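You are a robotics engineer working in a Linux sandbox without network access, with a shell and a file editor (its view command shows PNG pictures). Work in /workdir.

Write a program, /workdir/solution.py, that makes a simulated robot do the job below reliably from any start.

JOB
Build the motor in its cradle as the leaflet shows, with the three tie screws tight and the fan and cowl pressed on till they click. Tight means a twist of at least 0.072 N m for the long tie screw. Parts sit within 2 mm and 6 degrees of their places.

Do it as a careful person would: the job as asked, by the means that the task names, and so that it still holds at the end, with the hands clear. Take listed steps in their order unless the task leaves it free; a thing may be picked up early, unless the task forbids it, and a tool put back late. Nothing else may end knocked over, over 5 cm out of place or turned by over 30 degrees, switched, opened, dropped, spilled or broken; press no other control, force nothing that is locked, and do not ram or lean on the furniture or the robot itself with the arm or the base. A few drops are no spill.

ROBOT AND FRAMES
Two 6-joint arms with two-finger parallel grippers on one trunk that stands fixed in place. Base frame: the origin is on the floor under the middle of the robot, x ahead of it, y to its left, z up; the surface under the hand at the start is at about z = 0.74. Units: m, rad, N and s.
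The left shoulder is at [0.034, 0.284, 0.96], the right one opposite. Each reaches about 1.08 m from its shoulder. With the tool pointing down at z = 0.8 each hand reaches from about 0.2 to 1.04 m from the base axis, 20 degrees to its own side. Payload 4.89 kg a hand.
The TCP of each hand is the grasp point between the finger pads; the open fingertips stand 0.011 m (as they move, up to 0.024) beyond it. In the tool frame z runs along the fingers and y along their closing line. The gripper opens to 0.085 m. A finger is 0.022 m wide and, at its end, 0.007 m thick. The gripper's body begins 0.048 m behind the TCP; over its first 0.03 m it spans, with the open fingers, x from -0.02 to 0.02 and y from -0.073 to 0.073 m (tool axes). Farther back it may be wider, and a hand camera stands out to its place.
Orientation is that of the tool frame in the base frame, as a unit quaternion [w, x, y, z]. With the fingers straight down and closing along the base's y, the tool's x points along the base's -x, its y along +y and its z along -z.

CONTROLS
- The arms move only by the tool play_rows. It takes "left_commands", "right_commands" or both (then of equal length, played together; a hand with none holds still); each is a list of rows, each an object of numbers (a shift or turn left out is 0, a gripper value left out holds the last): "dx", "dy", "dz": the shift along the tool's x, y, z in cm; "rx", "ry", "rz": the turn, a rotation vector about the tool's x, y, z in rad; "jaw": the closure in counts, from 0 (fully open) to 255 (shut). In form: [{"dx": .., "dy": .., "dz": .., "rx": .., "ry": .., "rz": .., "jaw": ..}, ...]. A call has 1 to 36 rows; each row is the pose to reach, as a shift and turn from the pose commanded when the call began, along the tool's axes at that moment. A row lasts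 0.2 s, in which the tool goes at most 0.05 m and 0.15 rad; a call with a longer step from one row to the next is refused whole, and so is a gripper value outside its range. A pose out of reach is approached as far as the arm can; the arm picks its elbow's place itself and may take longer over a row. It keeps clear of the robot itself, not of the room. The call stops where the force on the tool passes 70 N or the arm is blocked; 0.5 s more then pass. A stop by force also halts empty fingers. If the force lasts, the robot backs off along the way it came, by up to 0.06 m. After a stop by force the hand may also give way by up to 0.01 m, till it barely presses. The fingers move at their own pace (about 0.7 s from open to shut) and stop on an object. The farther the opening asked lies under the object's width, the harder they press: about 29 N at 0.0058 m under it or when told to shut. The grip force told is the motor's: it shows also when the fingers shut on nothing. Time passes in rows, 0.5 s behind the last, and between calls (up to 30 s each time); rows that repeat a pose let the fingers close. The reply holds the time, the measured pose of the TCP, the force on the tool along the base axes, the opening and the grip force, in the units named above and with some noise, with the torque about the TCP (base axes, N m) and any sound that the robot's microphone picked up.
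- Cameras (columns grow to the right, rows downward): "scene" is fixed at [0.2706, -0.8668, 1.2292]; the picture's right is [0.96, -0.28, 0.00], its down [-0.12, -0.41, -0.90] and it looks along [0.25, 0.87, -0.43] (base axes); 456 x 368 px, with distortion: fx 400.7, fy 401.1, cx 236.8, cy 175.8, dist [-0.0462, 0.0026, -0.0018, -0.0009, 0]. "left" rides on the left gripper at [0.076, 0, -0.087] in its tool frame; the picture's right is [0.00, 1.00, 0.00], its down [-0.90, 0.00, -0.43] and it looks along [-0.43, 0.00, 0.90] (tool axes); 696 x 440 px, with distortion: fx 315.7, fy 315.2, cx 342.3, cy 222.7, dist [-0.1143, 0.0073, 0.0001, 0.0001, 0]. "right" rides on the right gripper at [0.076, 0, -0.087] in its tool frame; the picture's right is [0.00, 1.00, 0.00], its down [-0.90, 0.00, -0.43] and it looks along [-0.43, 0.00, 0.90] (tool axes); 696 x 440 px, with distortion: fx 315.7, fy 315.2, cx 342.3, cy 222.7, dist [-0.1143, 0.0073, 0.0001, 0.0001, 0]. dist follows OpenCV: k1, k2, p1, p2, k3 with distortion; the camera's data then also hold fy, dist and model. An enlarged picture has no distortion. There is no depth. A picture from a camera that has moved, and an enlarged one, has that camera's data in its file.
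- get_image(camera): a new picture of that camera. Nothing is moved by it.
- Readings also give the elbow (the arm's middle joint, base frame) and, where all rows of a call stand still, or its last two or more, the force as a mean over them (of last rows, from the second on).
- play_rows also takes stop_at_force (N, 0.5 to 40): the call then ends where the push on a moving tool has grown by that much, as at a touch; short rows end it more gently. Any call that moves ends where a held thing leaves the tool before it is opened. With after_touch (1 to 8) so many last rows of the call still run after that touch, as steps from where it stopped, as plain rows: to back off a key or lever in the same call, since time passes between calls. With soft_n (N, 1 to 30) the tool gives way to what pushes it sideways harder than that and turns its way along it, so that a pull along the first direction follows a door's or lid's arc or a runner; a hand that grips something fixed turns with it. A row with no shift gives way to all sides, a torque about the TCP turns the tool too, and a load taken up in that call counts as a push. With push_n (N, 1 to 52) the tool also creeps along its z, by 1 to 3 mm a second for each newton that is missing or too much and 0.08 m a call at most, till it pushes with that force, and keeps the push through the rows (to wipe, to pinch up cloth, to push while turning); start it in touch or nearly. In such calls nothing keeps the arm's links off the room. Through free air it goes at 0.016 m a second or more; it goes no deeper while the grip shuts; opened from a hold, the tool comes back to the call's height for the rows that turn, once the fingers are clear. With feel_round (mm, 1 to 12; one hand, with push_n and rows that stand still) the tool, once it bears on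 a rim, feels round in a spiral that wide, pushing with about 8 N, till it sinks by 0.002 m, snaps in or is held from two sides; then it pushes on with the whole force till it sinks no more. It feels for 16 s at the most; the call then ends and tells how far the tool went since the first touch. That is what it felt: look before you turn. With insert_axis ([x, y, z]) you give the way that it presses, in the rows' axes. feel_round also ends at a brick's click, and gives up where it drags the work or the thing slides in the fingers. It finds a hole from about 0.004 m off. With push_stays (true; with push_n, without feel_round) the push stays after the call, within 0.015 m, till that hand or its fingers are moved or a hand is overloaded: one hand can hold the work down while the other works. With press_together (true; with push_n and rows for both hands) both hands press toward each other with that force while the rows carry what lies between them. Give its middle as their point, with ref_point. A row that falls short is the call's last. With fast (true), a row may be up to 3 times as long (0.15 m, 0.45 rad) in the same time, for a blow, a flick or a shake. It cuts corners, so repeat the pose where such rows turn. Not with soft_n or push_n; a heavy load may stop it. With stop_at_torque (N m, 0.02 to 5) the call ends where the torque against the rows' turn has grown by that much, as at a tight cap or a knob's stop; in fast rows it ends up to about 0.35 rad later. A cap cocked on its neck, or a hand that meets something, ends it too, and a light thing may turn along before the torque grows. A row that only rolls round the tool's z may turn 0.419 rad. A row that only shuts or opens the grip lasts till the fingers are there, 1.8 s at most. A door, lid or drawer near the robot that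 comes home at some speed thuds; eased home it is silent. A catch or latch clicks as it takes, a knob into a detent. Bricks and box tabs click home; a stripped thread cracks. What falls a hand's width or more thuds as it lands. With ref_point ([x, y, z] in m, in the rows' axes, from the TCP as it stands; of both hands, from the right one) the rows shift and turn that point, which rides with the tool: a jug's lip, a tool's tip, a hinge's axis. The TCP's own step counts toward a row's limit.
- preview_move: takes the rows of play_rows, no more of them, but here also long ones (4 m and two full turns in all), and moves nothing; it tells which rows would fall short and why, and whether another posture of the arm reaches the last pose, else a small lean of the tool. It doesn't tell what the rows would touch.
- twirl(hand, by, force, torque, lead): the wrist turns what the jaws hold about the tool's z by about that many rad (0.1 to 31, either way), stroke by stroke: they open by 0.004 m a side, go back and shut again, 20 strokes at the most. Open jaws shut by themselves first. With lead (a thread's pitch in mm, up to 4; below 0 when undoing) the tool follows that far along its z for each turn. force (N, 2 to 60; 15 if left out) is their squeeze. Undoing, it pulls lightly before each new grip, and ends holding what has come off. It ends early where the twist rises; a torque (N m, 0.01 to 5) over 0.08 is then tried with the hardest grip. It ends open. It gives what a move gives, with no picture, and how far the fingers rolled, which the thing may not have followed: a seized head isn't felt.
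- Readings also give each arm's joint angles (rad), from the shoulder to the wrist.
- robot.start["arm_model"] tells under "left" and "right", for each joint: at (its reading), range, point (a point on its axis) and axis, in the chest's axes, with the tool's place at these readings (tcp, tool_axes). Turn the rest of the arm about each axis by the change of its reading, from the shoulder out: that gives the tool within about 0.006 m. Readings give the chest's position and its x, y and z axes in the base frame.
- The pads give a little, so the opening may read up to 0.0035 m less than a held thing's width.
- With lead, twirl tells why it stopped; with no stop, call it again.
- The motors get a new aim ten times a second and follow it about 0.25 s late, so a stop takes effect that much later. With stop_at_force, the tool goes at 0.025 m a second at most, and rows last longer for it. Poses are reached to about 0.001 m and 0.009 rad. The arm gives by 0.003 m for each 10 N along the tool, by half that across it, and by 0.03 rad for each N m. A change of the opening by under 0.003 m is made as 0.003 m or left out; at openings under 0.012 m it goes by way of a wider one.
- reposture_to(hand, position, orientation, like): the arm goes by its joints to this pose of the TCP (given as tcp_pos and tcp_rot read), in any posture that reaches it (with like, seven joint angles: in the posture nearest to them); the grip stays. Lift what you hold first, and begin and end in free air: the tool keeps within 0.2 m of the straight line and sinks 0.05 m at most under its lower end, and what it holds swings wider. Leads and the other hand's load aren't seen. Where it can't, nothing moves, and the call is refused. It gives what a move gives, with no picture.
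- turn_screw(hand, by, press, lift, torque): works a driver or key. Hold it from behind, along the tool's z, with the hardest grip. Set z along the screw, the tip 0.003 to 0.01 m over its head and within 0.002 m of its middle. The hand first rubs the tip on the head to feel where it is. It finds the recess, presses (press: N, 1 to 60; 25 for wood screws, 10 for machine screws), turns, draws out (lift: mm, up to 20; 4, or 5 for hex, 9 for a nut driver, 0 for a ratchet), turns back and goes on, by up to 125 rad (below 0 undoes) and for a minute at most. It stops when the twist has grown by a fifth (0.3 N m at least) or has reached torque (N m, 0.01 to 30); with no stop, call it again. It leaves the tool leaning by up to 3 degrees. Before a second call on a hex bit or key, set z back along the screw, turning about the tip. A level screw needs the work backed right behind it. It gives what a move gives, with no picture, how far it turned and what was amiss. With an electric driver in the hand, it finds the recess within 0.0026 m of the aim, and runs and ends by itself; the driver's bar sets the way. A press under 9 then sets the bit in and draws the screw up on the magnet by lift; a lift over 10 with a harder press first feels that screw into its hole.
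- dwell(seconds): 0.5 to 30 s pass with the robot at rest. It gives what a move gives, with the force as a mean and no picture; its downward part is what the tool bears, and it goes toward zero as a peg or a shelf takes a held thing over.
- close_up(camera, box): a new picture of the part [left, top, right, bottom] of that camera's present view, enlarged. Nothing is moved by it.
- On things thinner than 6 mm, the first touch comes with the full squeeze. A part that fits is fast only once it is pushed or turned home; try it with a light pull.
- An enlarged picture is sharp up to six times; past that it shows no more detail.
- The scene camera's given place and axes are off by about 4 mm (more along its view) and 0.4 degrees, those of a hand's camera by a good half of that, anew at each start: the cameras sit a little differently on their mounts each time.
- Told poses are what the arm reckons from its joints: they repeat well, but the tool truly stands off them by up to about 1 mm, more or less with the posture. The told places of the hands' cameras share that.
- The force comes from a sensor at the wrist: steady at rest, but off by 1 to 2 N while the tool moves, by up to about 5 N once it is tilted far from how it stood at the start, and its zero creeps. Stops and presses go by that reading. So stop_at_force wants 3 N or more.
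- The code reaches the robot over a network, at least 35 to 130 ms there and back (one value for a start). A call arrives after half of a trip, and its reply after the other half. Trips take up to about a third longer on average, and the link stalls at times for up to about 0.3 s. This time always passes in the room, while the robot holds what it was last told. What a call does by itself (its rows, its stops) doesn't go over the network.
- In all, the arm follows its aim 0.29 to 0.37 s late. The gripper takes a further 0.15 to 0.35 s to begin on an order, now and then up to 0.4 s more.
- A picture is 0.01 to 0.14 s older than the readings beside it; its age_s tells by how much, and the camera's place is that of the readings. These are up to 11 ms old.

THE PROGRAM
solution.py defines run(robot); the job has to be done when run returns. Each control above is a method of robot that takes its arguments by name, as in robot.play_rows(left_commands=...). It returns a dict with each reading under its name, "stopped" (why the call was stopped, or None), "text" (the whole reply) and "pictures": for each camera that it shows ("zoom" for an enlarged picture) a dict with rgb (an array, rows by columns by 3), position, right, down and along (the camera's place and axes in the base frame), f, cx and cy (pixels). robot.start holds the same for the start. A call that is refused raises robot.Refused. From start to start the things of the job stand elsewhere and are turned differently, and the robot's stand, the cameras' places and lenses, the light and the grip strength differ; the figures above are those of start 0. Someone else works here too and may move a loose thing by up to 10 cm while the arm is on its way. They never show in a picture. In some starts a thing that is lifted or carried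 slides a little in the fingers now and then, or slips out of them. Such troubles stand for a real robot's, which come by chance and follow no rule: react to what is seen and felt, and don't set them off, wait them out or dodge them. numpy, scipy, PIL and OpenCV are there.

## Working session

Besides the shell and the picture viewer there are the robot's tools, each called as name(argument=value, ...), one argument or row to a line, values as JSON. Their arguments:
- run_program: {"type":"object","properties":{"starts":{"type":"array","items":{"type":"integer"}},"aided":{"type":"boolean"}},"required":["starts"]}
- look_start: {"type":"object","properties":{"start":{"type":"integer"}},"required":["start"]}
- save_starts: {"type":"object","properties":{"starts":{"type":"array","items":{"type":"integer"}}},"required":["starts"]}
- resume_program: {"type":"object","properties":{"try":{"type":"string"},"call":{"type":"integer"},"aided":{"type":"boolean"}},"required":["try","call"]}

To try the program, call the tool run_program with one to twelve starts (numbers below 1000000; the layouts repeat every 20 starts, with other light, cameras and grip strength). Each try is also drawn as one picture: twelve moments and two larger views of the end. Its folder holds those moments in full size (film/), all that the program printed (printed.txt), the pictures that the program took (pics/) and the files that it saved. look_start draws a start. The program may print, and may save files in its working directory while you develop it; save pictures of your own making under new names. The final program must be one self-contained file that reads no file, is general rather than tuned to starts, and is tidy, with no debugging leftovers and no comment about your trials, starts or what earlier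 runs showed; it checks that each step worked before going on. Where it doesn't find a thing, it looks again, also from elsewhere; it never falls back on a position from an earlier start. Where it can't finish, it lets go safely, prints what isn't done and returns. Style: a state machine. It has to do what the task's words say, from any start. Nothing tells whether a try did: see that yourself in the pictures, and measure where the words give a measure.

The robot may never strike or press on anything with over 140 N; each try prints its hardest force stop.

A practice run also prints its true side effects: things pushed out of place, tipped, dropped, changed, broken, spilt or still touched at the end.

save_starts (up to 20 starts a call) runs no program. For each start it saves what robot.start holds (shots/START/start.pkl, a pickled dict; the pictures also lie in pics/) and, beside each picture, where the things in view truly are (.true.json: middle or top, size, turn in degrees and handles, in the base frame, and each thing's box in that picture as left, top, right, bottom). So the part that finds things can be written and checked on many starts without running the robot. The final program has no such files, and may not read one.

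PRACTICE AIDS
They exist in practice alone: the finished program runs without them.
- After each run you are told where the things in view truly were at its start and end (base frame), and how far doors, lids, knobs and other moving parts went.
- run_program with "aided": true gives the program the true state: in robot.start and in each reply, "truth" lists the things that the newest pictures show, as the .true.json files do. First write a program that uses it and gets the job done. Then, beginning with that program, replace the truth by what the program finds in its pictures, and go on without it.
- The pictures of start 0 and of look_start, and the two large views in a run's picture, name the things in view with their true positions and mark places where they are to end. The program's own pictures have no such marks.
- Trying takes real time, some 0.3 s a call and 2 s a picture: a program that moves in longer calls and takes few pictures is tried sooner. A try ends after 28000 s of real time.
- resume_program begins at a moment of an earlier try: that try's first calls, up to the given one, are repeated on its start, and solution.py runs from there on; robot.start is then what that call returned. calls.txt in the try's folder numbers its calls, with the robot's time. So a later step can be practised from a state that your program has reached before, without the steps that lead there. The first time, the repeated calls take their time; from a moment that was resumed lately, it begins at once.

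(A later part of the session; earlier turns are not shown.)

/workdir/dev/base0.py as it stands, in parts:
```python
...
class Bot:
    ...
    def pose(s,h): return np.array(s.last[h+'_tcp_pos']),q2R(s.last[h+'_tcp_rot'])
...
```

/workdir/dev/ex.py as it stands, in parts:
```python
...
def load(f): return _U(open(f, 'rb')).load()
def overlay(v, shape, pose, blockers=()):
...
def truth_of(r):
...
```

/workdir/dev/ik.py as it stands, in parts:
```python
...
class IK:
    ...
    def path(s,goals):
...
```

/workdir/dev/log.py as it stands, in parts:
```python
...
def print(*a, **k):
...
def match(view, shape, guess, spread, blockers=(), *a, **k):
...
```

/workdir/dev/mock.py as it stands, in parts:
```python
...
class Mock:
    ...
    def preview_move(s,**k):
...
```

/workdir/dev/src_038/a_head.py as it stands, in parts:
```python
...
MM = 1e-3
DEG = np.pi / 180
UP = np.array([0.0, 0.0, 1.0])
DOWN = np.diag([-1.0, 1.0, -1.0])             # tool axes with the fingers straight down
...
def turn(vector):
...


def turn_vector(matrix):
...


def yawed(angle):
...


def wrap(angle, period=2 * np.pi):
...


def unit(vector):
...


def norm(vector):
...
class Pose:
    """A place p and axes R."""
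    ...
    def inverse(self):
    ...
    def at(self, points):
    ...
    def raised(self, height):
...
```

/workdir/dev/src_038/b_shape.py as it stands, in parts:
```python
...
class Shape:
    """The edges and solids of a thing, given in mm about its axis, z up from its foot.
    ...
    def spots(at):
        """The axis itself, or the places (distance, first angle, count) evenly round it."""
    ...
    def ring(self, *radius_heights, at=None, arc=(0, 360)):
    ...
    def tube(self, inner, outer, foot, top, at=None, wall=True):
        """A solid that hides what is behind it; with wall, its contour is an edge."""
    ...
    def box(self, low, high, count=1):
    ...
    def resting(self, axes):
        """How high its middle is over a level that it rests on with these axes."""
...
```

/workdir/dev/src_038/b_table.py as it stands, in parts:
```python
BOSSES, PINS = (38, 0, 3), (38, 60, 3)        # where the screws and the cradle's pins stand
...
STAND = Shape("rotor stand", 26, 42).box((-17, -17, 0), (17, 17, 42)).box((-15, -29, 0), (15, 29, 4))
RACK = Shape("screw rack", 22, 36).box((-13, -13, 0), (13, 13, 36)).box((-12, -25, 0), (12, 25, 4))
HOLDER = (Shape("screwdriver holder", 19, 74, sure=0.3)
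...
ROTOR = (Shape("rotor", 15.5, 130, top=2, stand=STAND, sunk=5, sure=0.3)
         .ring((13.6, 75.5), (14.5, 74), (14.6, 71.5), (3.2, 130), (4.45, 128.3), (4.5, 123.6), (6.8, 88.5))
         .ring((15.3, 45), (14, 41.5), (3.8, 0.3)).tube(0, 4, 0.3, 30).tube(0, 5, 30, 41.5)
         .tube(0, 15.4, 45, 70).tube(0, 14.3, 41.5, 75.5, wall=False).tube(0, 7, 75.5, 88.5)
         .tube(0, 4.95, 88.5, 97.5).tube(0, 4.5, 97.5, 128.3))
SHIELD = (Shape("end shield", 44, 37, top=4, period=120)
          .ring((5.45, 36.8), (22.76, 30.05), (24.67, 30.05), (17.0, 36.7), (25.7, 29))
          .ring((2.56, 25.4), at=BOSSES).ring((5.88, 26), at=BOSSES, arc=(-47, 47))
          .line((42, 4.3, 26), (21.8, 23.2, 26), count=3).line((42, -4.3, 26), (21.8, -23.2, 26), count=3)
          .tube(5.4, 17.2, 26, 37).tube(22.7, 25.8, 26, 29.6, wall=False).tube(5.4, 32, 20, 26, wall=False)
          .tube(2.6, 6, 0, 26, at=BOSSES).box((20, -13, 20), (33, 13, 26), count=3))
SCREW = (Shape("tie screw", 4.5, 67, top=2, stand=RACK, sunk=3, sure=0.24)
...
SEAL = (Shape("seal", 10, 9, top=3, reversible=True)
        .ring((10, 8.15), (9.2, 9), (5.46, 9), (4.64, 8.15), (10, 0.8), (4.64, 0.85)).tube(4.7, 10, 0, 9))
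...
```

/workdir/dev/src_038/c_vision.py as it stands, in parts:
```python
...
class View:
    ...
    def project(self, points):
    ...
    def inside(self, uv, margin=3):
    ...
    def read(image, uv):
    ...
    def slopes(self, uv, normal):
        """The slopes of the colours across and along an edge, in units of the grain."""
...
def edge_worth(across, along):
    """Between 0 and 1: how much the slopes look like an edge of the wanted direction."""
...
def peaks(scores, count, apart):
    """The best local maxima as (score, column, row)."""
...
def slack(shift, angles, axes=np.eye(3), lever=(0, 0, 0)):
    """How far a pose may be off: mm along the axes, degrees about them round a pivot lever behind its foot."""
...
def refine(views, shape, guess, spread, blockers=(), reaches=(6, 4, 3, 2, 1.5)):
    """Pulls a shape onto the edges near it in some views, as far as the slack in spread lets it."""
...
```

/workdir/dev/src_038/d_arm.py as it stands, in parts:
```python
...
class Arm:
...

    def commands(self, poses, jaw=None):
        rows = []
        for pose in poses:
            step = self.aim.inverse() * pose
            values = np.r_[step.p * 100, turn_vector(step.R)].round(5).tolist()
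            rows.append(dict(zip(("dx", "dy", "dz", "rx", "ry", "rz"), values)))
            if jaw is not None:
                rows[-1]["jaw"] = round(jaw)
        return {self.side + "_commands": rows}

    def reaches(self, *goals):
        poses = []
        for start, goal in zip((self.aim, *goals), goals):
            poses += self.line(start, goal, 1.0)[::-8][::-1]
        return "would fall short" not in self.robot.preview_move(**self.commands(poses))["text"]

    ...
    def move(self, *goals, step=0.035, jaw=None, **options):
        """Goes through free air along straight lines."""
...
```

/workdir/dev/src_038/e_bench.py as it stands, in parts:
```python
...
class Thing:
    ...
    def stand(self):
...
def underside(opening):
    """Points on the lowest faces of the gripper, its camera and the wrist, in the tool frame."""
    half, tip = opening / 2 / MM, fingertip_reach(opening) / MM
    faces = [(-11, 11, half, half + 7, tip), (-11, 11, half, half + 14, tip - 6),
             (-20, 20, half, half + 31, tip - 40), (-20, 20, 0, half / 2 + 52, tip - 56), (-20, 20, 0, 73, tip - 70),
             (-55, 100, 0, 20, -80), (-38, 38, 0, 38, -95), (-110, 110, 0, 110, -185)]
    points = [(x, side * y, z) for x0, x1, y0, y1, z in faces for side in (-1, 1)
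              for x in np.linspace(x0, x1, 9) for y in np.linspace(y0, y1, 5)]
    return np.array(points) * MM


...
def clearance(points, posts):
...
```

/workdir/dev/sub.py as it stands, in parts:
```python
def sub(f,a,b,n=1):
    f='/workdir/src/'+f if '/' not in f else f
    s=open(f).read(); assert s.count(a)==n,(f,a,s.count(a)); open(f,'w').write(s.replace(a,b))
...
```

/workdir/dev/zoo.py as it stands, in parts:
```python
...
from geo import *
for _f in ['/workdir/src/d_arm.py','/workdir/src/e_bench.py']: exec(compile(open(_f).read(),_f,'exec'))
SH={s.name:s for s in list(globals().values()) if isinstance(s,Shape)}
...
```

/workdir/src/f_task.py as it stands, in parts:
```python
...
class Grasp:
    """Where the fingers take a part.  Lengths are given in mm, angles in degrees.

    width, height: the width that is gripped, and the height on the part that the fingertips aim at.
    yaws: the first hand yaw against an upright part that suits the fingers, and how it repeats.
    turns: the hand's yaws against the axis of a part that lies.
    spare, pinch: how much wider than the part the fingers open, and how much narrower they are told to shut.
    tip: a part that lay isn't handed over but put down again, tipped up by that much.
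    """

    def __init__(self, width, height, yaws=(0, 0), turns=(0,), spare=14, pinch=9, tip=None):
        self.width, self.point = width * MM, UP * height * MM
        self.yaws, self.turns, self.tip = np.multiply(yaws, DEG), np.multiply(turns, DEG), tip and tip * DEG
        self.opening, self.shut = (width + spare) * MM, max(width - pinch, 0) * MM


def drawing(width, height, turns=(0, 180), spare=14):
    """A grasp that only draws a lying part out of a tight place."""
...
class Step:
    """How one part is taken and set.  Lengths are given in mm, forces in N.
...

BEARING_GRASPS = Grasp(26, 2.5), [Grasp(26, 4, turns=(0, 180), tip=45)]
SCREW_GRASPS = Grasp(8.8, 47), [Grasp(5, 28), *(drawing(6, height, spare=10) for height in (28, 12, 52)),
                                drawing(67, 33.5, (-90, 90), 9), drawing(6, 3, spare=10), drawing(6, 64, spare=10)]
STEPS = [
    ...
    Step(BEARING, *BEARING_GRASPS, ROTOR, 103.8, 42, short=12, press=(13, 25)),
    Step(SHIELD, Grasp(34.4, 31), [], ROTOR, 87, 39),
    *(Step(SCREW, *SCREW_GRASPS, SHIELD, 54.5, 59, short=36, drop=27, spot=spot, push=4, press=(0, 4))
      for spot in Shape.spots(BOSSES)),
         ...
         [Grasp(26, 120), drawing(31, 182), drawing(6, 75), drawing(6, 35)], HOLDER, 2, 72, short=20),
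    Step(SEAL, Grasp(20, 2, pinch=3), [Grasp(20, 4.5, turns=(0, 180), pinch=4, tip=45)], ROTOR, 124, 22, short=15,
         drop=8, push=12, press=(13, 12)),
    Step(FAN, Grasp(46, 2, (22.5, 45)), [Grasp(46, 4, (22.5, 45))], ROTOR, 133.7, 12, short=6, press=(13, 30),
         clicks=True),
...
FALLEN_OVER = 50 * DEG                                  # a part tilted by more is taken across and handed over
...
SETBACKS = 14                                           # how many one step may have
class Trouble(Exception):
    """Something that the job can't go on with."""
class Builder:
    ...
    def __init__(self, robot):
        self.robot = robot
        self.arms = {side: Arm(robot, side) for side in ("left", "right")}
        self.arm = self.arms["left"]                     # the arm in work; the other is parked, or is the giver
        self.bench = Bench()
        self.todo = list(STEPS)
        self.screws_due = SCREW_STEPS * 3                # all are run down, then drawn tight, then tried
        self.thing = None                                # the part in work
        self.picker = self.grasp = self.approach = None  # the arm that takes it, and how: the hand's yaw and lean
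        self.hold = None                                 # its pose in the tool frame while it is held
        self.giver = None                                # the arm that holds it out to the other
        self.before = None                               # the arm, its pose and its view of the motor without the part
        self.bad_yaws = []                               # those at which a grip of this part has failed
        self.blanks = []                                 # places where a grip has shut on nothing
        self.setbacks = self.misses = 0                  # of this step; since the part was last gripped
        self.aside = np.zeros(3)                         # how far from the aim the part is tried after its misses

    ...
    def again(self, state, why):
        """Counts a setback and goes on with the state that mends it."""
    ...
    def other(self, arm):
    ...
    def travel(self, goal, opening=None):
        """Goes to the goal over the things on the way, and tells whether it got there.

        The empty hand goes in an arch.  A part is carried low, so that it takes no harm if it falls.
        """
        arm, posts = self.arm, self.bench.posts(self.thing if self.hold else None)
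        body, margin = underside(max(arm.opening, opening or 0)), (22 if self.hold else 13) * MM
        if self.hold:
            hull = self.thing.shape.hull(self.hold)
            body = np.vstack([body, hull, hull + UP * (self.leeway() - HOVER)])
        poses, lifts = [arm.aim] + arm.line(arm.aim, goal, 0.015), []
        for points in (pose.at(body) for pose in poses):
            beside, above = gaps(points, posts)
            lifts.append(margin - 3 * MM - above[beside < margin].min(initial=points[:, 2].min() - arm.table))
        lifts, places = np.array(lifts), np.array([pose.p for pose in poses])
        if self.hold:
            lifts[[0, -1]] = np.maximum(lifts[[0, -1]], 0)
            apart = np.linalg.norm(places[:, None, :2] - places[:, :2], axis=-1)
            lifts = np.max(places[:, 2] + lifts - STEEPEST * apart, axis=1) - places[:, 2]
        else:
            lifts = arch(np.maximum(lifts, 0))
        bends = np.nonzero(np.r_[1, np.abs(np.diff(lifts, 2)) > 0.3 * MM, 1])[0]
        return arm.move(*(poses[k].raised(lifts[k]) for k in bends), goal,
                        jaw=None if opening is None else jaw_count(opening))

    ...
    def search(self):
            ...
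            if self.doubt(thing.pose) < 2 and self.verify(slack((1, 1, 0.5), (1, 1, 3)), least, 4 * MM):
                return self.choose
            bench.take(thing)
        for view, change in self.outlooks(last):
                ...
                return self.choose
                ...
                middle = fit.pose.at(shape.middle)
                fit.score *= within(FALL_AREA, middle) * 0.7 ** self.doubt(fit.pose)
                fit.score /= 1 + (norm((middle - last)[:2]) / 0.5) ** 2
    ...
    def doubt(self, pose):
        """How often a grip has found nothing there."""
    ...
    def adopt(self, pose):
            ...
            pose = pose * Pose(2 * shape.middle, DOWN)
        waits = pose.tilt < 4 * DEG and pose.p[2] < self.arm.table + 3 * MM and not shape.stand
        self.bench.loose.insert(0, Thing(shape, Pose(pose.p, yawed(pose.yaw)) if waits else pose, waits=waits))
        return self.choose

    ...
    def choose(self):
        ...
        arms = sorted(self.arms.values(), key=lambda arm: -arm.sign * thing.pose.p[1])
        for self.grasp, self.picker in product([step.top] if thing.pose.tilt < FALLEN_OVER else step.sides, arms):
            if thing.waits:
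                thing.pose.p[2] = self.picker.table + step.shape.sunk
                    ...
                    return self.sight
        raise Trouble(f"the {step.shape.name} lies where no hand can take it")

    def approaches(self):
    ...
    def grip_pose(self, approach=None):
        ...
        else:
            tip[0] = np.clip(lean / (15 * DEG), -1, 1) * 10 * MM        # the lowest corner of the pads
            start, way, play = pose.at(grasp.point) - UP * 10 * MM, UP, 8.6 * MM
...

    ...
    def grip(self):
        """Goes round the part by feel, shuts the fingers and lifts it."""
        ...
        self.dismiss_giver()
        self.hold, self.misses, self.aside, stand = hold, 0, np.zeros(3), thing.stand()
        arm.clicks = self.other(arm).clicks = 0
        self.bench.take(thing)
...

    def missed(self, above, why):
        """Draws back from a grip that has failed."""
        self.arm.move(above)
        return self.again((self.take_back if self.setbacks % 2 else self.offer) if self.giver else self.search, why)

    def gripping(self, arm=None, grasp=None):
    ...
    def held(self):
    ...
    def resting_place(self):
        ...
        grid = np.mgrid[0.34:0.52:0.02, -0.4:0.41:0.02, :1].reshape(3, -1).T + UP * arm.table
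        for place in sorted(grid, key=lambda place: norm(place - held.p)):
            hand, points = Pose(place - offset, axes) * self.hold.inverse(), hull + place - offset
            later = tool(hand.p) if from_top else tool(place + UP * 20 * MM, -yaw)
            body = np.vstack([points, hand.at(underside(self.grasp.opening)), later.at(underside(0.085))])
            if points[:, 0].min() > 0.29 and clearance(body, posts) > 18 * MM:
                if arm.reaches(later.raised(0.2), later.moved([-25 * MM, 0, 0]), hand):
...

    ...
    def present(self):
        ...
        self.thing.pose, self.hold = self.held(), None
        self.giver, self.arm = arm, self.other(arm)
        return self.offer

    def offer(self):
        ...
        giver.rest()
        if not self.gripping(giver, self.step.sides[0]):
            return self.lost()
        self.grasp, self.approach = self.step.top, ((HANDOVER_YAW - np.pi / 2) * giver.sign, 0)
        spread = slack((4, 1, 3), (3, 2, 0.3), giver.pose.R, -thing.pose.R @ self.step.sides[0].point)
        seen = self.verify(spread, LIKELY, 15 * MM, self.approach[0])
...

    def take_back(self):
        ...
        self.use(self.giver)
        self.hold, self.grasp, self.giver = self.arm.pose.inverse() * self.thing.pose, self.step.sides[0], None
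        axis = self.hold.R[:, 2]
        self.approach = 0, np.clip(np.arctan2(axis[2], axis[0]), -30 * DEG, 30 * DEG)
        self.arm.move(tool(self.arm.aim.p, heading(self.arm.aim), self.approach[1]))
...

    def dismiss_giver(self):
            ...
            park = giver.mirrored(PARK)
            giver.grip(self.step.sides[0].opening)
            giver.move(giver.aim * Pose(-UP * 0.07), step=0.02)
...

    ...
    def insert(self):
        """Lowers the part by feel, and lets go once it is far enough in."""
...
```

View /workdir/v/a.png

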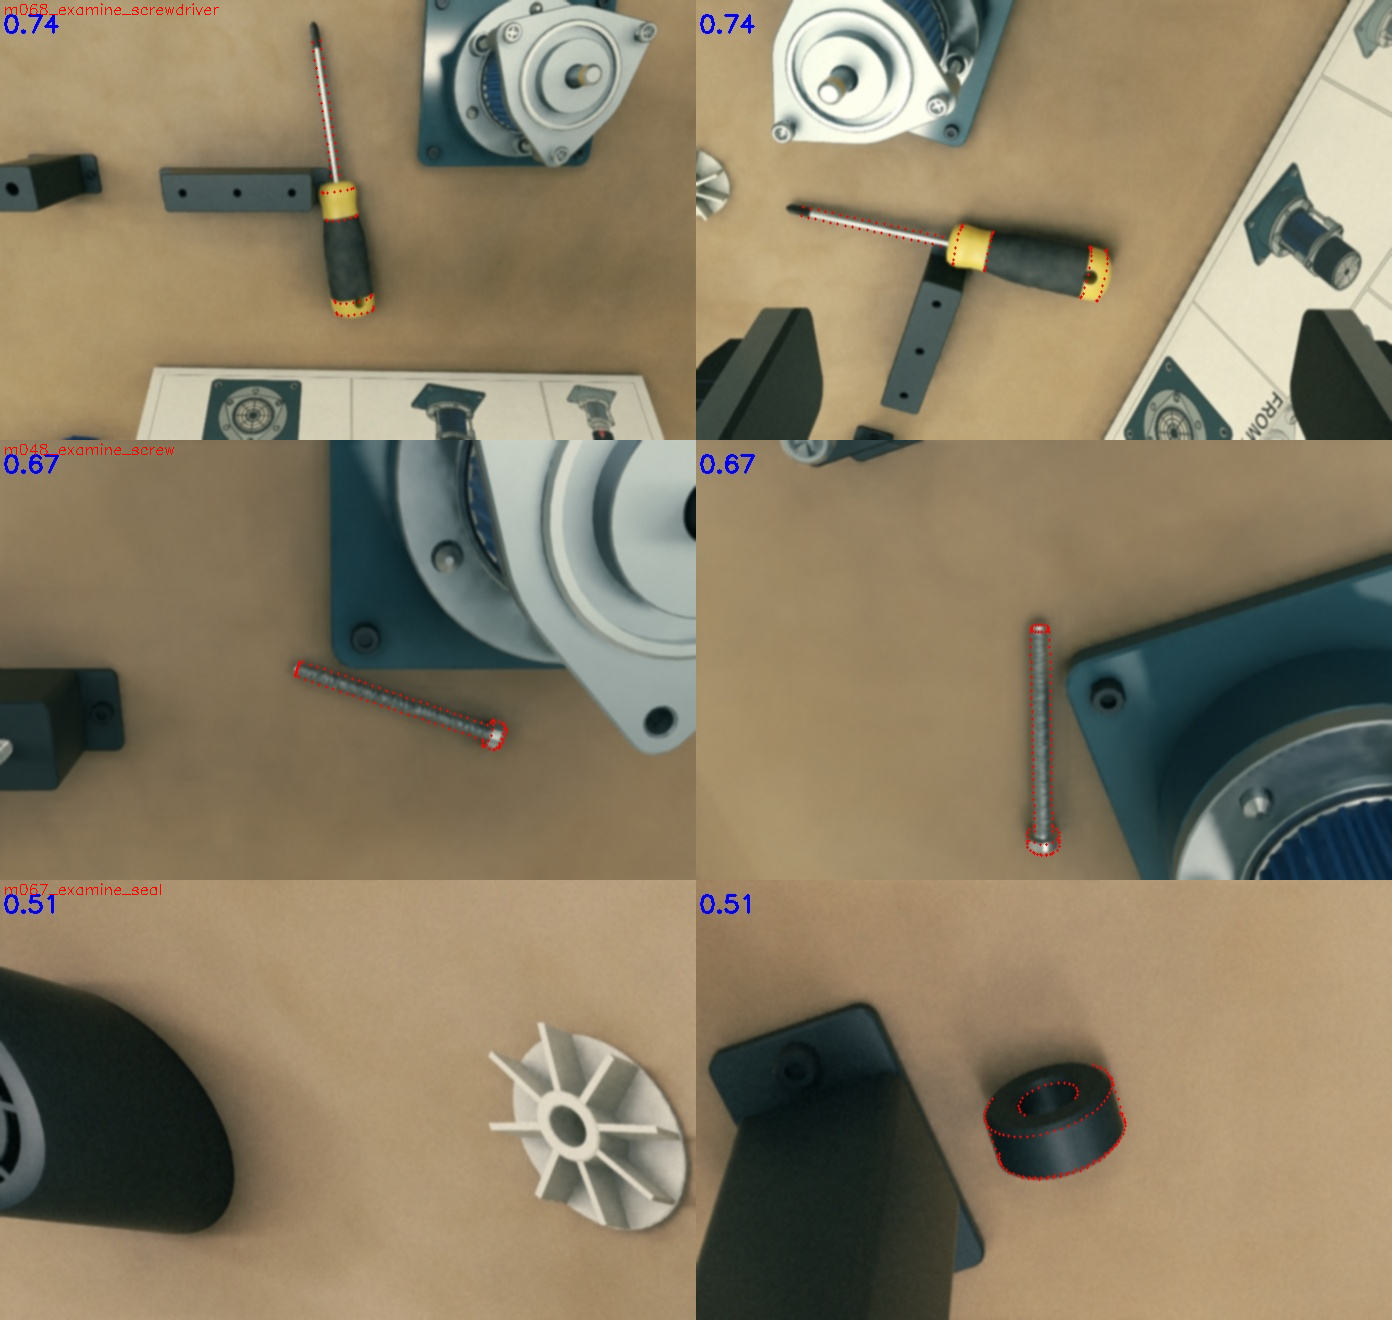

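```bash
cd /workdir; awk '/== set_down/{f=1} f' runs/039_start6/log.txt | cut -c1-230 | head -5; grep -n "#35[5-9] \|#36[01] " runs/039_start6/log.txt | cut -c1-200;  python3 dev/sl.py 039_start7 "choose tie" "choose screwdriver" | grep -o "astray[^[]*\|!![^[]*"; ls dev; python3 - <<'EOF'
exec(open('/workdir/dev/ex.py').read())
for f in ('039_start3/m042','039_start3/m044','039_start9/m046','039_start9/m048','039_start9/m050'):
    r=load('/workdir/runs/%s_examine.pkl'%f); print(truth_of(r), len(r['views']))
EOF
```

```text
== set_down bearing  (call 147, t 264)
  preview every row is in reach
     truth bearing (340 300 24) yaw -68.0 tilt 1
  #149 t266 l play_rows n6  -> (345.8 300.0 46.3) h0.0 lean(-11.8 -0.2) F[-0.3, -0.5, 0.6] M[0.08, -0.07, -0.03] w25.6 g35 
     truth bearing (341 300 4) yaw -68.0 tilt 1
461:  #355 t662 r play_rows n25  -> (530.4 -24.4 99.4) h157.2 lean(-11.0 4.7) F[1.2, -0.7, -0.1] M[0.11, 0.2, 0.0] w76.0 g0 
462:  #356 t664 r play_rows n5  -> (518.9 -18.9 38.9) h157.2 lean(-11.0 4.7) F[0.6, -0.3, 0.1] M[0.05, 0.12, 0.01] w76.0 g0 
465:  #357 t665 r play_rows n2  -> (518.9 -19.0 38.9) h157.2 lean(-11.0 4.7) F[0.4, -0.3, 0.0] M[0.06, 0.1, 0.01] w76.0 g0 
466:  #358 t667 r play_rows n6 {'stop_at_force': 6} -> (515.8 -17.7 15.9) h157.2 lean(-11.0 4.7) F[0.0, -0.6, 0.5] M[0.11, 0.07, 0.01] w76.0 g0 stopped in row 6 (right hand): the force on the tool cha
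467:  #359 t668 r play_rows n2  -> (515.3 -17.3 16.8) h157.2 lean(-11.0 4.7) F[0.2, -0.7, -0.5] M[0.12, 0.08, 0.0] w76.0 g0 
468:  #360 t669 r play_rows n1  -> (515.5 -17.3 19.1) h157.1 lean(-10.9 4.6) F[0.9, -0.8, 4.4] M[0.07, 0.21, 0.0] w67.2 g35 
470:  #361 t671 r play_rows n3  -> (515.5 -17.4 28.3) h157.2 lean(-11.0 4.7) F[0.4, -0.2, -0.5] M[0.05, 0.11, 0.0] w67.2 g35 
!! INJECT tie screw 0.35 !! the tie screw has slipped out of the fingers; trying again 
astray right 0 y82 l30 at (485.4 -47.5 7.3) tilt 95 truth off 
astray left top y22 l0 at (340.7 -127.4 252.9) tilt 0 truth off 
!! the tie screw is in the fingers' way; trying again 
!! the tie screw had to be laid down; trying again 
astray right 0 y170 l-3 at (398.2 -122.7 9.5) tilt 99 truth off 
astray left top y22 l0 at (345.4 -137.1 313.9) tilt 0 truth off 
MR.pkl
base0.py
build.sh
cfg.py
cfg_036.py
cfg_driver.py
cfg_side.py
cfg_zoo.py
dl.sh
ex.py
f_task_old.py
geo.py
h1.py
h2.py
h3.py
h4.py
h5.py
ik.py
inject.py
key_table.py
keys.py
lg.sh
log.py
mock.py
mont.py
rect.py
sl.py
src_032
src_035
src_036
src_036pre
src_037
src_038
sub.py
surv.py
t1.py
t10.py
t11.py
t12.py
t13.py
t14.py
t15.py
t2.py
t20.py
t21.py
t22.py
t23.py
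t24.py
t3.py
t4.py
t5.py
t6.py
t7.py
t8.py
t9.py
x1.py
x2.py
x3.py
x4.py
x5.py
zoo.py
[{'name': 'motor end shield', 'centre': [0.372, -0.146, 0.758], 'size': [0.079, 0.077, 0.037], 'yaw': 122.0, 'tilt': 180, 'foot_top_z': [0.74, 0.777]}] 2
[{'name': 'motor end shield', 'centre': [0.372, -0.146, 0.758], 'size': [0.079, 0.077, 0.037], 'yaw': 122.0, 'tilt': 180, 'foot_top_z': [0.74, 0.777]}] 2
[{'name': 'motor end shield', 'centre': [0.465, -0.112, 0.758], 'size': [0.079, 0.077, 0.037], 'yaw': -170.0, 'tilt': 180, 'foot_top_z': [0.74, 0.777]}] 2
[{'name': 'motor end shield', 'centre': [0.465, -0.112, 0.758], 'size': [0.079, 0.077, 0.037], 'yaw': -170.0, 'tilt': 180, 'foot_top_z': [0.74, 0.777]}] 2
[{'name': 'motor end shield', 'centre': [0.465, -0.112, 0.758], 'size': [0.079, 0.077, 0.037], 'yaw': -170.0, 'tilt': 180, 'foot_top_z': [0.74, 0.777]}] 2
```

```bash
cd /workdir; awk '/== set_down tie/{f=1} f' runs/039_start6/log.txt | cut -c1-230 | head -5; cat > dev/t25.py <<'EOF'
exec(open('/workdir/dev/ex.py').read())
LEG=Shape('legs',44,37,period=120).ring((5.85,0),(2.6,0),at=BOSSES)
data=[]
for f in ('039_start3/m042','039_start3/m044','039_start9/m046','039_start9/m048'):
    r=load('/workdir/runs/%s_examine.pkl'%f); t=truth_of(r)[0]; V=r['views']
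    best=None
    for yaw in range(0,120,6):
        g=Pose([*t['centre'][:2],.777],yawed(yaw*DEG)@DOWN)
        fit=match(V[0],LEG,g,slack((3,3,.3),(.3,.3,3)),(),10*MM)
        if best is None or fit.score>best.score: best=fit
    fit=refine(V,LEG,best.pose,slack((2,2,.3),(.3,.3,3)),(),(10,8,6,4,3,2))
    print(f,fit.score,fit.pose.p,fit.pose.yaw/DEG,fit.pose.tilt/DEG); data+=[(v,fit.pose) for v in V]
R=np.arange(4,34,.2); Z=np.arange(12,38,.4); S=np.zeros((len(R),len(Z)))
a=np.arange(72)*np.pi/36
for v,p in data:
    for i,r in enumerate(R):
        for j,z in enumerate(Z):
            P=np.c_[r*np.cos(a),r*np.sin(a),z+0*a]*MM; T=np.c_[-np.sin(a),np.cos(a),0*a]
            uv=v.project(p.at(P)); al=unit(v.project(p.at(P+T*1e-4))-uv); n=np.c_[-al[:,1],al[:,0]]
            ac,alo=v.slopes(uv,n); S[i,j]+=np.mean(edge_worth(ac,alo)*np.linalg.norm(ac,axis=-1)**.3*v.inside(uv))
for s,j,i in peaks(np.float32(S/len(data)),14,3): print(round(s,2),'r',R[i].round(1),'z',Z[j].round(1))
EOF
OMP_NUM_THREADS=1 python3 dev/t25.py
```

```text
== set_down tie screw  (call 361, t 671)
  preview right hand would fall short: row 5 (row 5: joint 6 at its end (1 is at the shoulder); short by 0.007 m and 1.92 rad; another posture of the arm reaches the last pose)
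  preview right hand would fall short: row 5 (row 5: joint 6 at its end (1 is at the shoulder); short by 0.007 m and 1.902 rad; another posture of the arm reaches the last pose)
  preview right hand would fall short: row 5 (row 5: joint 6 at its end (1 is at the shoulder); short by 0.007 m and 1.833 rad; another posture of the arm reaches the last pose)
  preview right hand would fall short: row 5 (row 5: joint 6 at its end (1 is at the shoulder); short by 0.007 m and 1.885 rad; another posture of the arm reaches the last pose)
039_start3/m042 0.23669915794574525 [ 0.366 -0.147  0.777] -91.02964151878197 179.87220891186863
039_start3/m044 0.34216551408385487 [ 0.367 -0.149  0.777] -88.49763934891693 179.86520819293213
039_start9/m046 0.21648862785254677 [ 0.474 -0.116  0.777] -126.37123717741794 179.81572780004737
039_start9/m048 0.17701067440151697 [ 0.464 -0.123  0.777] -132.6125094345102 179.8682973611305
1.91 r 30.6 z 16.0
1.78 r 31.6 z 16.0
1.75 r 29.0 z 17.2
1.73 r 29.0 z 19.2
1.71 r 29.4 z 20.8
1.44 r 6.8 z 26.0
1.39 r 5.6 z 28.4
1.28 r 13.4 z 18.8
1.25 r 12.4 z 23.2
1.14 r 33.4 z 28.0
1.01 r 13.2 z 12.8
0.97 r 5.4 z 20.4
0.91 r 6.6 z 17.6
0.77 r 26.8 z 35.2
```

```bash
cd /workdir; sed -i 's/range(0,120,6)/range(0,120,2)/; s/(),10\*MM)/(),14*MM)/' dev/t25.py; cat >> dev/t25.py <<'EOF'
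cv2.imwrite('/workdir/v/a.png',np.vstack([np.hstack([overlay(v,LEG,p) for v,p in data[k:k+2]]) for k in (0,4)]))
EOF
OMP_NUM_THREADS=1 python3 dev/t25.py
```

```text
039_start3/m042 0.3814183611289861 [ 0.367 -0.149  0.777] -88.29116294626947 179.93792652953866
039_start3/m044 0.38341686777451595 [ 0.367 -0.149  0.777] -88.25512564546554 179.92927180876183
039_start9/m046 0.397290930910397 [ 0.465 -0.118  0.777] -140.1035494514072 179.85532237533323
039_start9/m048 0.5224932157709145 [ 0.465 -0.118  0.776] -139.9621805837738 179.66387693380165
3.31 r 7.0 z 25.6
2.9 r 30.6 z 16.0
2.87 r 13.8 z 20.4
2.86 r 5.8 z 28.8
2.82 r 29.0 z 19.6
2.8 r 31.8 z 16.0
2.72 r 29.2 z 17.2
2.2 r 12.4 z 23.6
1.85 r 32.4 z 22.8
1.83 r 32.0 z 25.2
1.17 r 9.6 z 18.8
0.85 r 5.2 z 36.0
0.65 r 22.4 z 37.2
0.32 r 4.0 z 12.0
```

View /workdir/v/a.png

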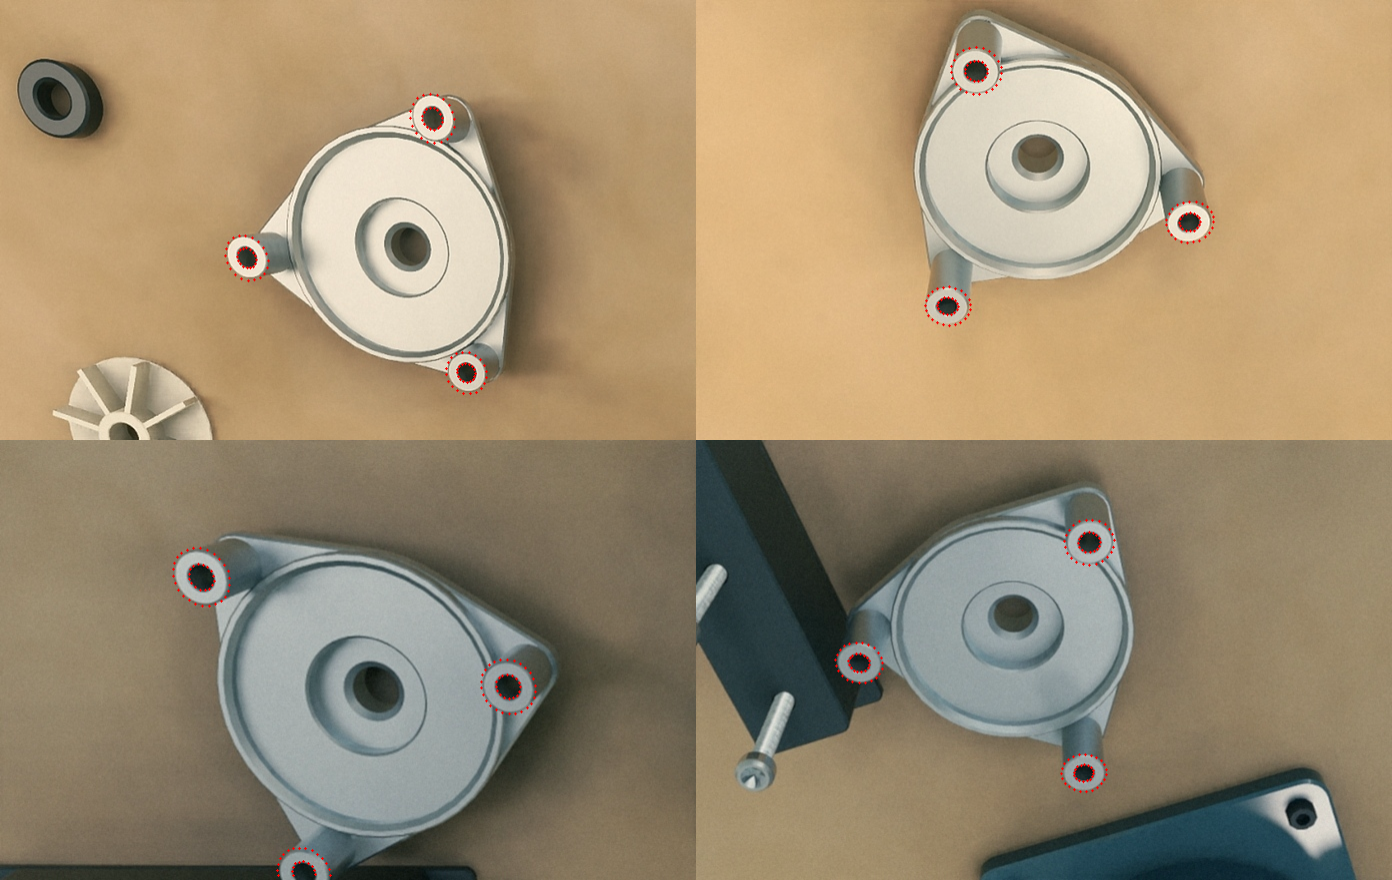

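```bash
cd /workdir; cp -r src dev/src_039; cat dev/sub.py; cat > /tmp/p.py <<'EOF'
import sys; sys.path.insert(0,'/workdir/dev')
from sub import *
T,A,F='b_table.py','d_arm.py','f_task.py'
import os; os.chdir('/workdir/src')
def S(f,a,b):
    s=open(f).read(); assert s.count(a)==1,(s.count(a),a); open(f,'w').write(s.replace(a,b))
S(T,'.box((-13, -13, 0), (13, 13, 36)).box((-12, -25, 0), (12, 25, 4))','.box((-14, -15, 0), (14, 15, 36)).box((-13, -28, 0), (13, 28, 4))')
S(T,'''          .tube(5.4, 17.2, 26, 37).tube(22.7, 25.8, 26, 29.6, wall=False).tube(5.4, 32, 20, 26, wall=False)
          .tube(2.6, 6, 0, 26, at=BOSSES).box((20, -13, 20), (33, 13, 26), count=3))''',
'''          .ring((30.6, 16), (29, 19.6), (13.7, 20.2), (7, 25.6)).ring((5.4, 0), (2.6, 0), at=BOSSES)
          .tube(5.4, 17.2, 26, 37).tube(22.7, 25.8, 26, 29.6, wall=False).tube(13.2, 32, 20, 26, wall=False)
          .tube(29.2, 32, 16, 20, wall=False).tube(2.6, 6, 0, 26, at=BOSSES)
          .box((20, -13, 20), (33, 13, 26), count=3))''')
S(A,'''    def commands(self, poses, jaw=None):
        rows = []
        for pose in poses:
            step = self.aim.inverse() * pose
            values = np.r_[step.p * 100, turn_vector(step.R)].round(5).tolist()
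''','''    def commands(self, poses, jaw=None, winding=False):
        """Rows for the poses; with winding, their turns go on past the half turn."""
        rows, vector = [], np.zeros(3)
        for pose in poses:
            step, last = self.aim.inverse() * pose, vector
            vector = turn_vector(step.R)
            if winding and norm(vector - last) > np.pi:
                vector -= 2 * np.pi * unit(vector)
            values = np.r_[step.p * 100, vector].round(5).tolist()
''')
S(A,'preview_move(**self.commands(poses))','preview_move(**self.commands(poses, winding=True))')
S(F,'''        body, margin = underside(max(arm.opening, opening or 0)), (22 if self.hold else 13) * MM
''','''        openings = [arm.opening] if opening is None else np.linspace(arm.opening, opening, 3)
        body, margin = np.vstack([underside(one) for one in openings]), (22 if self.hold else 13) * MM
''')
S(F,'''    width, height: the width that is gripped, and the height on the part that the fingertips aim at.
''','''    width, height, spot: the width that is gripped, and the height and place on the part that the fingertips aim at.
''')
S(F,'''spare=14, pinch=9, tip=None):
        self.width, self.point = width * MM, UP * height * MM
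''','''spare=14, pinch=9, tip=None, spot=(0, 0)):
        self.width, self.point = width * MM, np.array([*spot, height]) * MM
''')
S(F,'''[Grasp(26, 4, turns=(0, 180), tip=45)]
SCREW_GRASPS = Grasp(8.8, 47), [Grasp(5, 28), *(drawing(6, height, spare=10) for height in (28, 12, 52)),
''','''[Grasp(26, 4, turns=(0, 180), tip=45), drawing(8, 4, (-90, 90))]
SEAL_GRASPS = Grasp(20, 2, pinch=3), [Grasp(20, 4.5, turns=(0, 180), pinch=4, tip=45), drawing(9, 4.5, (-90, 90))]
SCREW_GRASPS = Grasp(8.8, 47), [Grasp(5, 28), *(drawing(6, height, spare=10) for height in (12, 52, 28)),
''')
S(F,'''    Step(SHIELD, Grasp(34.4, 31), [], ROTOR, 87, 39),
''','''    Step(SHIELD, Grasp(34.4, 31), [Grasp(11, 5, spot=spot) for spot in Shape.spots(BOSSES)], ROTOR, 87, 39),
''')
S(F,'''    Step(SEAL, Grasp(20, 2, pinch=3), [Grasp(20, 4.5, turns=(0, 180), pinch=4, tip=45)], ROTOR, 124, 22, short=15,
         drop=8, push=12, press=(13, 12)),
''','''    Step(SEAL, *SEAL_GRASPS, ROTOR, 124, 22, short=15, drop=8, push=12, press=(13, 12)),
''')
S(F,'''        self.giver = None                                # the arm that holds it out to the other
''','''        self.giver = self.given = None                   # the arm that holds it out to the other, and its grasp
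''')
S(F,'''        self.bad_yaws = []                               # those at which a grip of this part has failed
''','''        self.bad_yaws, self.bad_grasps = [], []          # those with which a grip of this part has failed
''')
S(F,'0.7 ** self.doubt(fit.pose)','0.7 ** min(self.doubt(fit.pose), 2)')
S(F,'''        waits = pose.tilt < 4 * DEG and pose.p[2] < self.arm.table + 3 * MM and not shape.stand
''','''        pose = pose.raised(max(self.arm.table + shape.resting(pose.R) - pose.at(shape.middle)[2], 0))
        waits = pose.tilt < 4 * DEG and pose.p[2] < self.arm.table + 3 * MM and not shape.stand
''')
S(F,'''        for self.grasp, self.picker in product([step.top] if thing.pose.tilt < FALLEN_OVER else step.sides, arms):
''','''        grasps = [step.top] if thing.pose.tilt < FALLEN_OVER else sorted(step.sides, key=self.bad_grasps.count)
        for self.grasp, self.picker in product(grasps, arms):
''')
S(F,'''        raise Trouble(f"the {step.shape.name} lies where no hand can take it")
''','''        self.blanks.append(thing.pose.at(step.shape.middle))
        self.setbacks += SETBACKS // 4 if self.setbacks else SETBACKS      # only a lost part may have been mistaken
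        return self.again(self.search, "lies where no hand can take it")
''')
S(F,'-1, 1) * 10 * MM        # the lowest','-1, 1) * 8.5 * MM       # the lowest')
S(F,'''        self.hold, self.misses, self.aside, stand = hold, 0, np.zeros(3), thing.stand()
''','''        self.hold, self.misses, self.aside, self.bad_grasps, stand = hold, 0, np.zeros(3), [], thing.stand()
''')
S(F,'''        self.arm.move(above)
        return self.again((self.take''','''        self.arm.move(above)
        self.bad_grasps.append(self.grasp)
        return self.again((self.take''')
S(F,'''        for place in sorted(grid, key=lambda place: norm(place - held.p)):
''','''        for room, place in product((18 * MM, 3 * MM), sorted(grid, key=lambda place: norm(place - held.p))):
''')
S(F,'clearance(body, posts) > 18 * MM:','clearance(body, posts) > room:')
S(F,'self.giver, self.arm = arm, self.other(arm)','self.giver, self.given, self.arm = arm, self.grasp, self.other(arm)')
S(F,'self.gripping(giver, self.step.sides[0])','self.gripping(giver, self.given)')
S(F,'-thing.pose.R @ self.step.sides[0].point)','-thing.pose.R @ self.given.point)')
S(F,'self.thing.pose, self.step.sides[0], None','self.thing.pose, self.given, None')
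S(F,'np.clip(np.arctan2(axis[2], axis[0]), -30','np.clip(wrap(np.arctan2(axis[2], axis[0]), np.pi / 2), -30')
S(F,'giver.grip(self.step.sides[0].opening)','giver.grip(self.given.opening)')
EOF
python3 /tmp/p.py; awk 'length>120' src/*.py; cat dev/surv.py | head -40; cat dev/t22.py | head -30
```

```text
def sub(f,a,b,n=1):
    f='/workdir/src/'+f if '/' not in f else f
    s=open(f).read(); assert s.count(a)==n,(f,a,s.count(a)); open(f,'w').write(s.replace(a,b))
def between(f,a,b,new):
    f='/workdir/src/'+f if '/' not in f else f
    s=open(f).read(); i=s.index(a); j=s.index(b,i); open(f,'w').write(s[:i]+new+s[j:])
"""scores of all sightings in the survey pictures of earlier runs"""
import sys; sys.path.insert(0,'/workdir/dev')
from zoo import *
from multiprocessing import Pool
cv2.setNumThreads(1)
NAMES={'flange':FLANGE,'bearing':BEARING,'stator':STATOR,'rotor':ROTOR,'shield':SHIELD,'seal':SEAL,'screw':SCREW,'fan':FAN,'cowl':COWL,'screwdriver':DRIVER}
def parts(view,shape,pose):
    solids=[(shape,pose)]+standing(shape,pose)
    corners=view.project(np.vstack([s.hull(p) for s,p in solids])); pitch=(shape.stand or shape).radius/14*view.scale(pose.p)
    uv=np.stack(np.meshgrid(*(np.arange(a-7*pitch,b+7*pitch,pitch) for a,b in zip(corners.min(0),corners.max(0)))),-1)
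    away=cv2.distanceTransform(np.uint8(~view.shows(uv,solids)),cv2.DIST_L2,3); seen=view.inside(uv)&~view.shows(uv,view.blockers); s=view.strangeness(uv)
    body,halo=away==0,(away>2.5)&(away<4.5)
    return [np.sum(body&seen&(s>t))/max(body.sum(),1) for t in (1.4,1.2,1.0,0.8)],[np.mean((s<t)[halo&seen].tolist() or [0]) for t in (1.4,1.0)]
def one(run):
    n=int(run.split('start')[1]); T=[(CRADLE,np.array([.455,.025]))]
    for c in ('scene',):
        t=json.load(open('/workdir/shots/%d/pics/000_%s.true.json'%(n,c))); t=t['things'] if isinstance(t,dict) else t
        T+=[(NAMES[x['name'].split()[-1]],np.array(x['centre'][:2])) for x in t if x['name'].split()[-1] in NAMES]
    out=[]; tint={}
    for f in sorted(glob.glob(run+'/pics/*zoom.png')):
        d=load(f); v=View(d)
        if d['position'][2]<1.15: break
        side=d['position'][1]>0; kind='close' if v.f>450 else 'wide' if v.f>390 else 'over' if v.f<250 else 'close'
        if side not in tint: tint[side]=v.table_colour()
        v.tint=v.table_colour() if kind=='over' else tint[side]
        P=Pose(d['position'],DOWN)*Pose([-.076,0,.087]); v.blockers=[(fingers(.085),P)]
        for sh in COUNTS:
            if (kind=='wide' and sh in(SCREW,DRIVER)) or (kind=='over' and sh is SCREW): continue
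            for fit in sightings(v,sh,.74,COUNTS[sh]+3):
                if fit.score>.35:
                    d_=[(norm(fit.pose.p[:2]-c),s) for s,c in T]; true=any(x<.012 and s is sh for x,s in d_); over=[s.name for x,s in d_ if x<.8*(s.radius+sh.radius)]
                    out.append(dict(run=run[14:],f=f[-12:-9],kind=kind,shape=sh.name,true=true,over=over,p=fit.pose.p[:2],score=fit.score,parts=parts(v,sh,fit.pose)))
    return out
if __name__=='__main__':
    R=[r for r in sorted(glob.glob('/workdir/runs/03[256]_start*')) if glob.glob(r+'/pics/*zoom.png')]
    pickle.dump(sum(Pool(2).map(one,R,1),[]),open('/tmp/surv.pkl','wb'))
from zoo import *
from multiprocessing import Pool
def old(before, after, table):
    uv, near = after.pixels(), np.ones((3, 3), np.uint8)
    new = np.log(after.image + 30)
    old = np.log(before.read(before.image, before.project(after.on_level(uv, table + 30 * MM))) + 30)
    old += np.median(new - old, axis=(0, 1))
    light = np.maximum(new - cv2.dilate(old, near), cv2.erode(old, near) - new).max(-1)
    change = np.maximum(np.std(new - old, axis=-1) / 0.03, light / 0.12)
    return change * (after.strangeness(uv) > 0.6) * ~after.covered(before.blockers, 12)
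def one(f):
    r=zoo(f); t=r.get('truth')
    if not t or 'after' not in r: return ''
    a=r['after']; a.tint=a.table_colour(); c=a.project(np.array(t['centre'])); out='%-8s %-7s'%(r['id'],r['shape'].name.split()[-1][-7:])
    for fn in (old,changes):
        P=patches(fn(r['before'],a,r['table'])); d=[np.linalg.norm(np.argwhere(p)[:,::-1]-c,axis=1).min() for p in P]
        out+=' | %-22s'%' '.join('%d%s'%(p.sum(),'*'*bool(x<20)) for p,x in zip(P,d))
    return out
if __name__=='__main__': print('\n'.join(o for o in Pool(2).map(one,FILES) if o))
```

```bash
cd /workdir; diff -r dev/src_039 src | grep -c '^>' ; grep -n "RACK =" src/b_table.py; grep -n "winding\|self.given\|bad_grasps" src/*.py | cut -c1-150; python3 - <<'EOF'
import sys; sys.path.insert(0,'/workdir/dev')
from sub import *
sub('e_bench.py','''    faces = [(-11, 11, half, half + 7, tip), (-11, 11, half, half + 14, tip - 6),
''','''    faces = [(-11, 11, half, half + 7, tip), *((-11, 11, half, half + 14, tip - back) for back in (6, 17, 28)),
''')
EOF
awk 'length>120' src/*.py; cat dev/zoo.py | head -40; cat dev/h5.py | head -40
```

```text
44
10:RACK = Shape("screw rack", 22, 36).box((-14, -15, 0), (14, 15, 36)).box((-13, -28, 0), (13, 28, 4))
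src/d_arm.py:49:    def commands(self, poses, jaw=None, winding=False):
src/d_arm.py:50:        """Rows for the poses; with winding, their turns go on past the half turn."""
src/d_arm.py:55:            if winding and norm(vector - last) > np.pi:
src/d_arm.py:67:        return "would fall short" not in self.robot.preview_move(**self.commands(poses, winding=True))["text"]
src/f_task.py:100:        self.giver = self.given = None                   # the arm that holds it out to the other, and its grasp
src/f_task.py:102:        self.bad_yaws, self.bad_grasps = [], []          # those with which a grip of this part has failed
src/f_task.py:376:        grasps = [step.top] if thing.pose.tilt < FALLEN_OVER else sorted(step.sides, key=self.bad_grasps.count)
src/f_task.py:481:        self.hold, self.misses, self.aside, self.bad_grasps, stand = hold, 0, np.zeros(3), [], thing.stand()
src/f_task.py:494:        self.bad_grasps.append(self.grasp)
src/f_task.py:600:        self.giver, self.given, self.arm = arm, self.grasp, self.other(arm)
src/f_task.py:607:        if not self.gripping(giver, self.given):
src/f_task.py:610:        spread = slack((4, 1, 3), (3, 2, 0.3), giver.pose.R, -thing.pose.R @ self.given.point)
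src/f_task.py:621:        self.hold, self.grasp, self.giver = self.arm.pose.inverse() * self.thing.pose, self.given, None
src/f_task.py:632:            giver.grip(self.given.opening)
import sys; sys.path.insert(0,'/workdir/dev')
from geo import *
for _f in ['/workdir/src/d_arm.py','/workdir/src/e_bench.py']: exec(compile(open(_f).read(),_f,'exec'))
SH={s.name:s for s in list(globals().values()) if isinstance(s,Shape)}
def mk(d):
    pic=dict(d['pic']); pic['rgb']=cv2.imdecode(pic['rgb'],1)
    v=View(pic,None,d['tint']); v.camera=Pose(*d['camera']); v.tool=Pose(*d['tool']); v.blockers=[(fingers(d['opening']),v.tool)]; v.rgb=pic['rgb']
    return v
def zoo(f):
    r=pickle.load(open(f,'rb')); r['shape']=SH[r['shape']]; r['f']=f; r['id']=f.split('_start')[1].replace('/zoo','-')[:-4]
    for k in ('before','after','lookout'):
        if k in r: r[k]=mk(r[k])
    r['views']=[mk(v) for v in r['views']]; r['solids']=[(SH[n],Pose(p,R)) for n,p,R in r['solids']]
    return r
FILES=sorted(glob.glob('/workdir/runs/035_*/zoo*.pkl'))
def bgr(v): return v.rgb[:,:,::-1].copy()
from zoo import *
import time
from multiprocessing import Pool
cv2.setNumThreads(1)
def one(f):
    r=zoo(f); t=r.get('truth'); sh=r['shape']
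    if not t or len(r['views'])<2 or sh.height<2.5*sh.radius: return None
    b=Bench(); b.built=[Thing(*s) for s in r['solids']]
    a=r['after']; a.tint=a.table_colour()
    m=changes(r['before'],a,r['table']); P=patches(m)
    c=a.project(np.array(t['centre']))
    d=[np.linalg.norm(np.argwhere(p)[:,::-1]-c,axis=1).min() for p in P]
    head='%-8s %-6s t%3d y%4d %s'%(r['id'],sh.name.split()[-1][-6:],t['tilt'],t['yaw'],' '.join('%d%s'%(p.sum(),'*'*bool(x<20)) for p,x in zip(P,d)))
    res=[]; im=None
    for k,p in enumerate(P[:2]):
        spot=b.landing(a,np.argwhere(p).mean(0)[::-1],r['table'])
        def mark(v): return np.float32(np.clip(2*v.strangeness(v.pixels())-2,-1,1)*~v.covered(r['solids']+v.blockers,int(2*MM*v.scale(spot))))
        marks=[(a,np.float32(np.where(p,1,np.minimum(mark(a),0))))]+[(v,mark(v)) for v in r['views'][1:]]
        floor=lambda pts: b.floor(pts,r['table']); spots=[spot[2],r['table']]
        t0=time.time(); fit=lying(marks,sh,spots,floor); t0=time.time()-t0
        ax=fit.pose.R[:,2]
        res.append('%s%02d/%d/t%d/y%d'%('*'*bool(d[k]<20),fit.score*100,norm(fit.pose.at(sh.middle)-t['centre'])/MM,fit.pose.tilt/DEG,np.arctan2(ax[1],ax[0])/DEG))
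        if d[k]<20 or im is None:
            w=r['views'][2]; im=draw(w,[(sh,fit.pose)],s=2); im=cv2.resize(im,None,fx=.5,fy=.5,interpolation=cv2.INTER_AREA); c=w.project(fit.pose.at(UP*sh.height)); cv2.circle(im,tuple(int(x) for x in c),25,(0,255,0),2); cv2.putText(im,r['id'],(3,30),0,1,(0,0,255),2)
    return '%-44s t%2.0f '%(head,t0)+'  '.join(res),im
if __name__=='__main__':
    F=[f for f in FILES if not sys.argv[1:] or any(a in f.replace('/zoo','-') for a in sys.argv[1:])]
    out=[o for o in Pool(2).map(one,F,1) if o]
    for o in sorted(out,key=lambda o:o[0][9:15]): print(o[0])
    mont('/workdir/v/a.jpg',[o[1] for o in out],6 if len(out)>16 else 4,scale=0.42 if len(out)>16 else 0.6)
```

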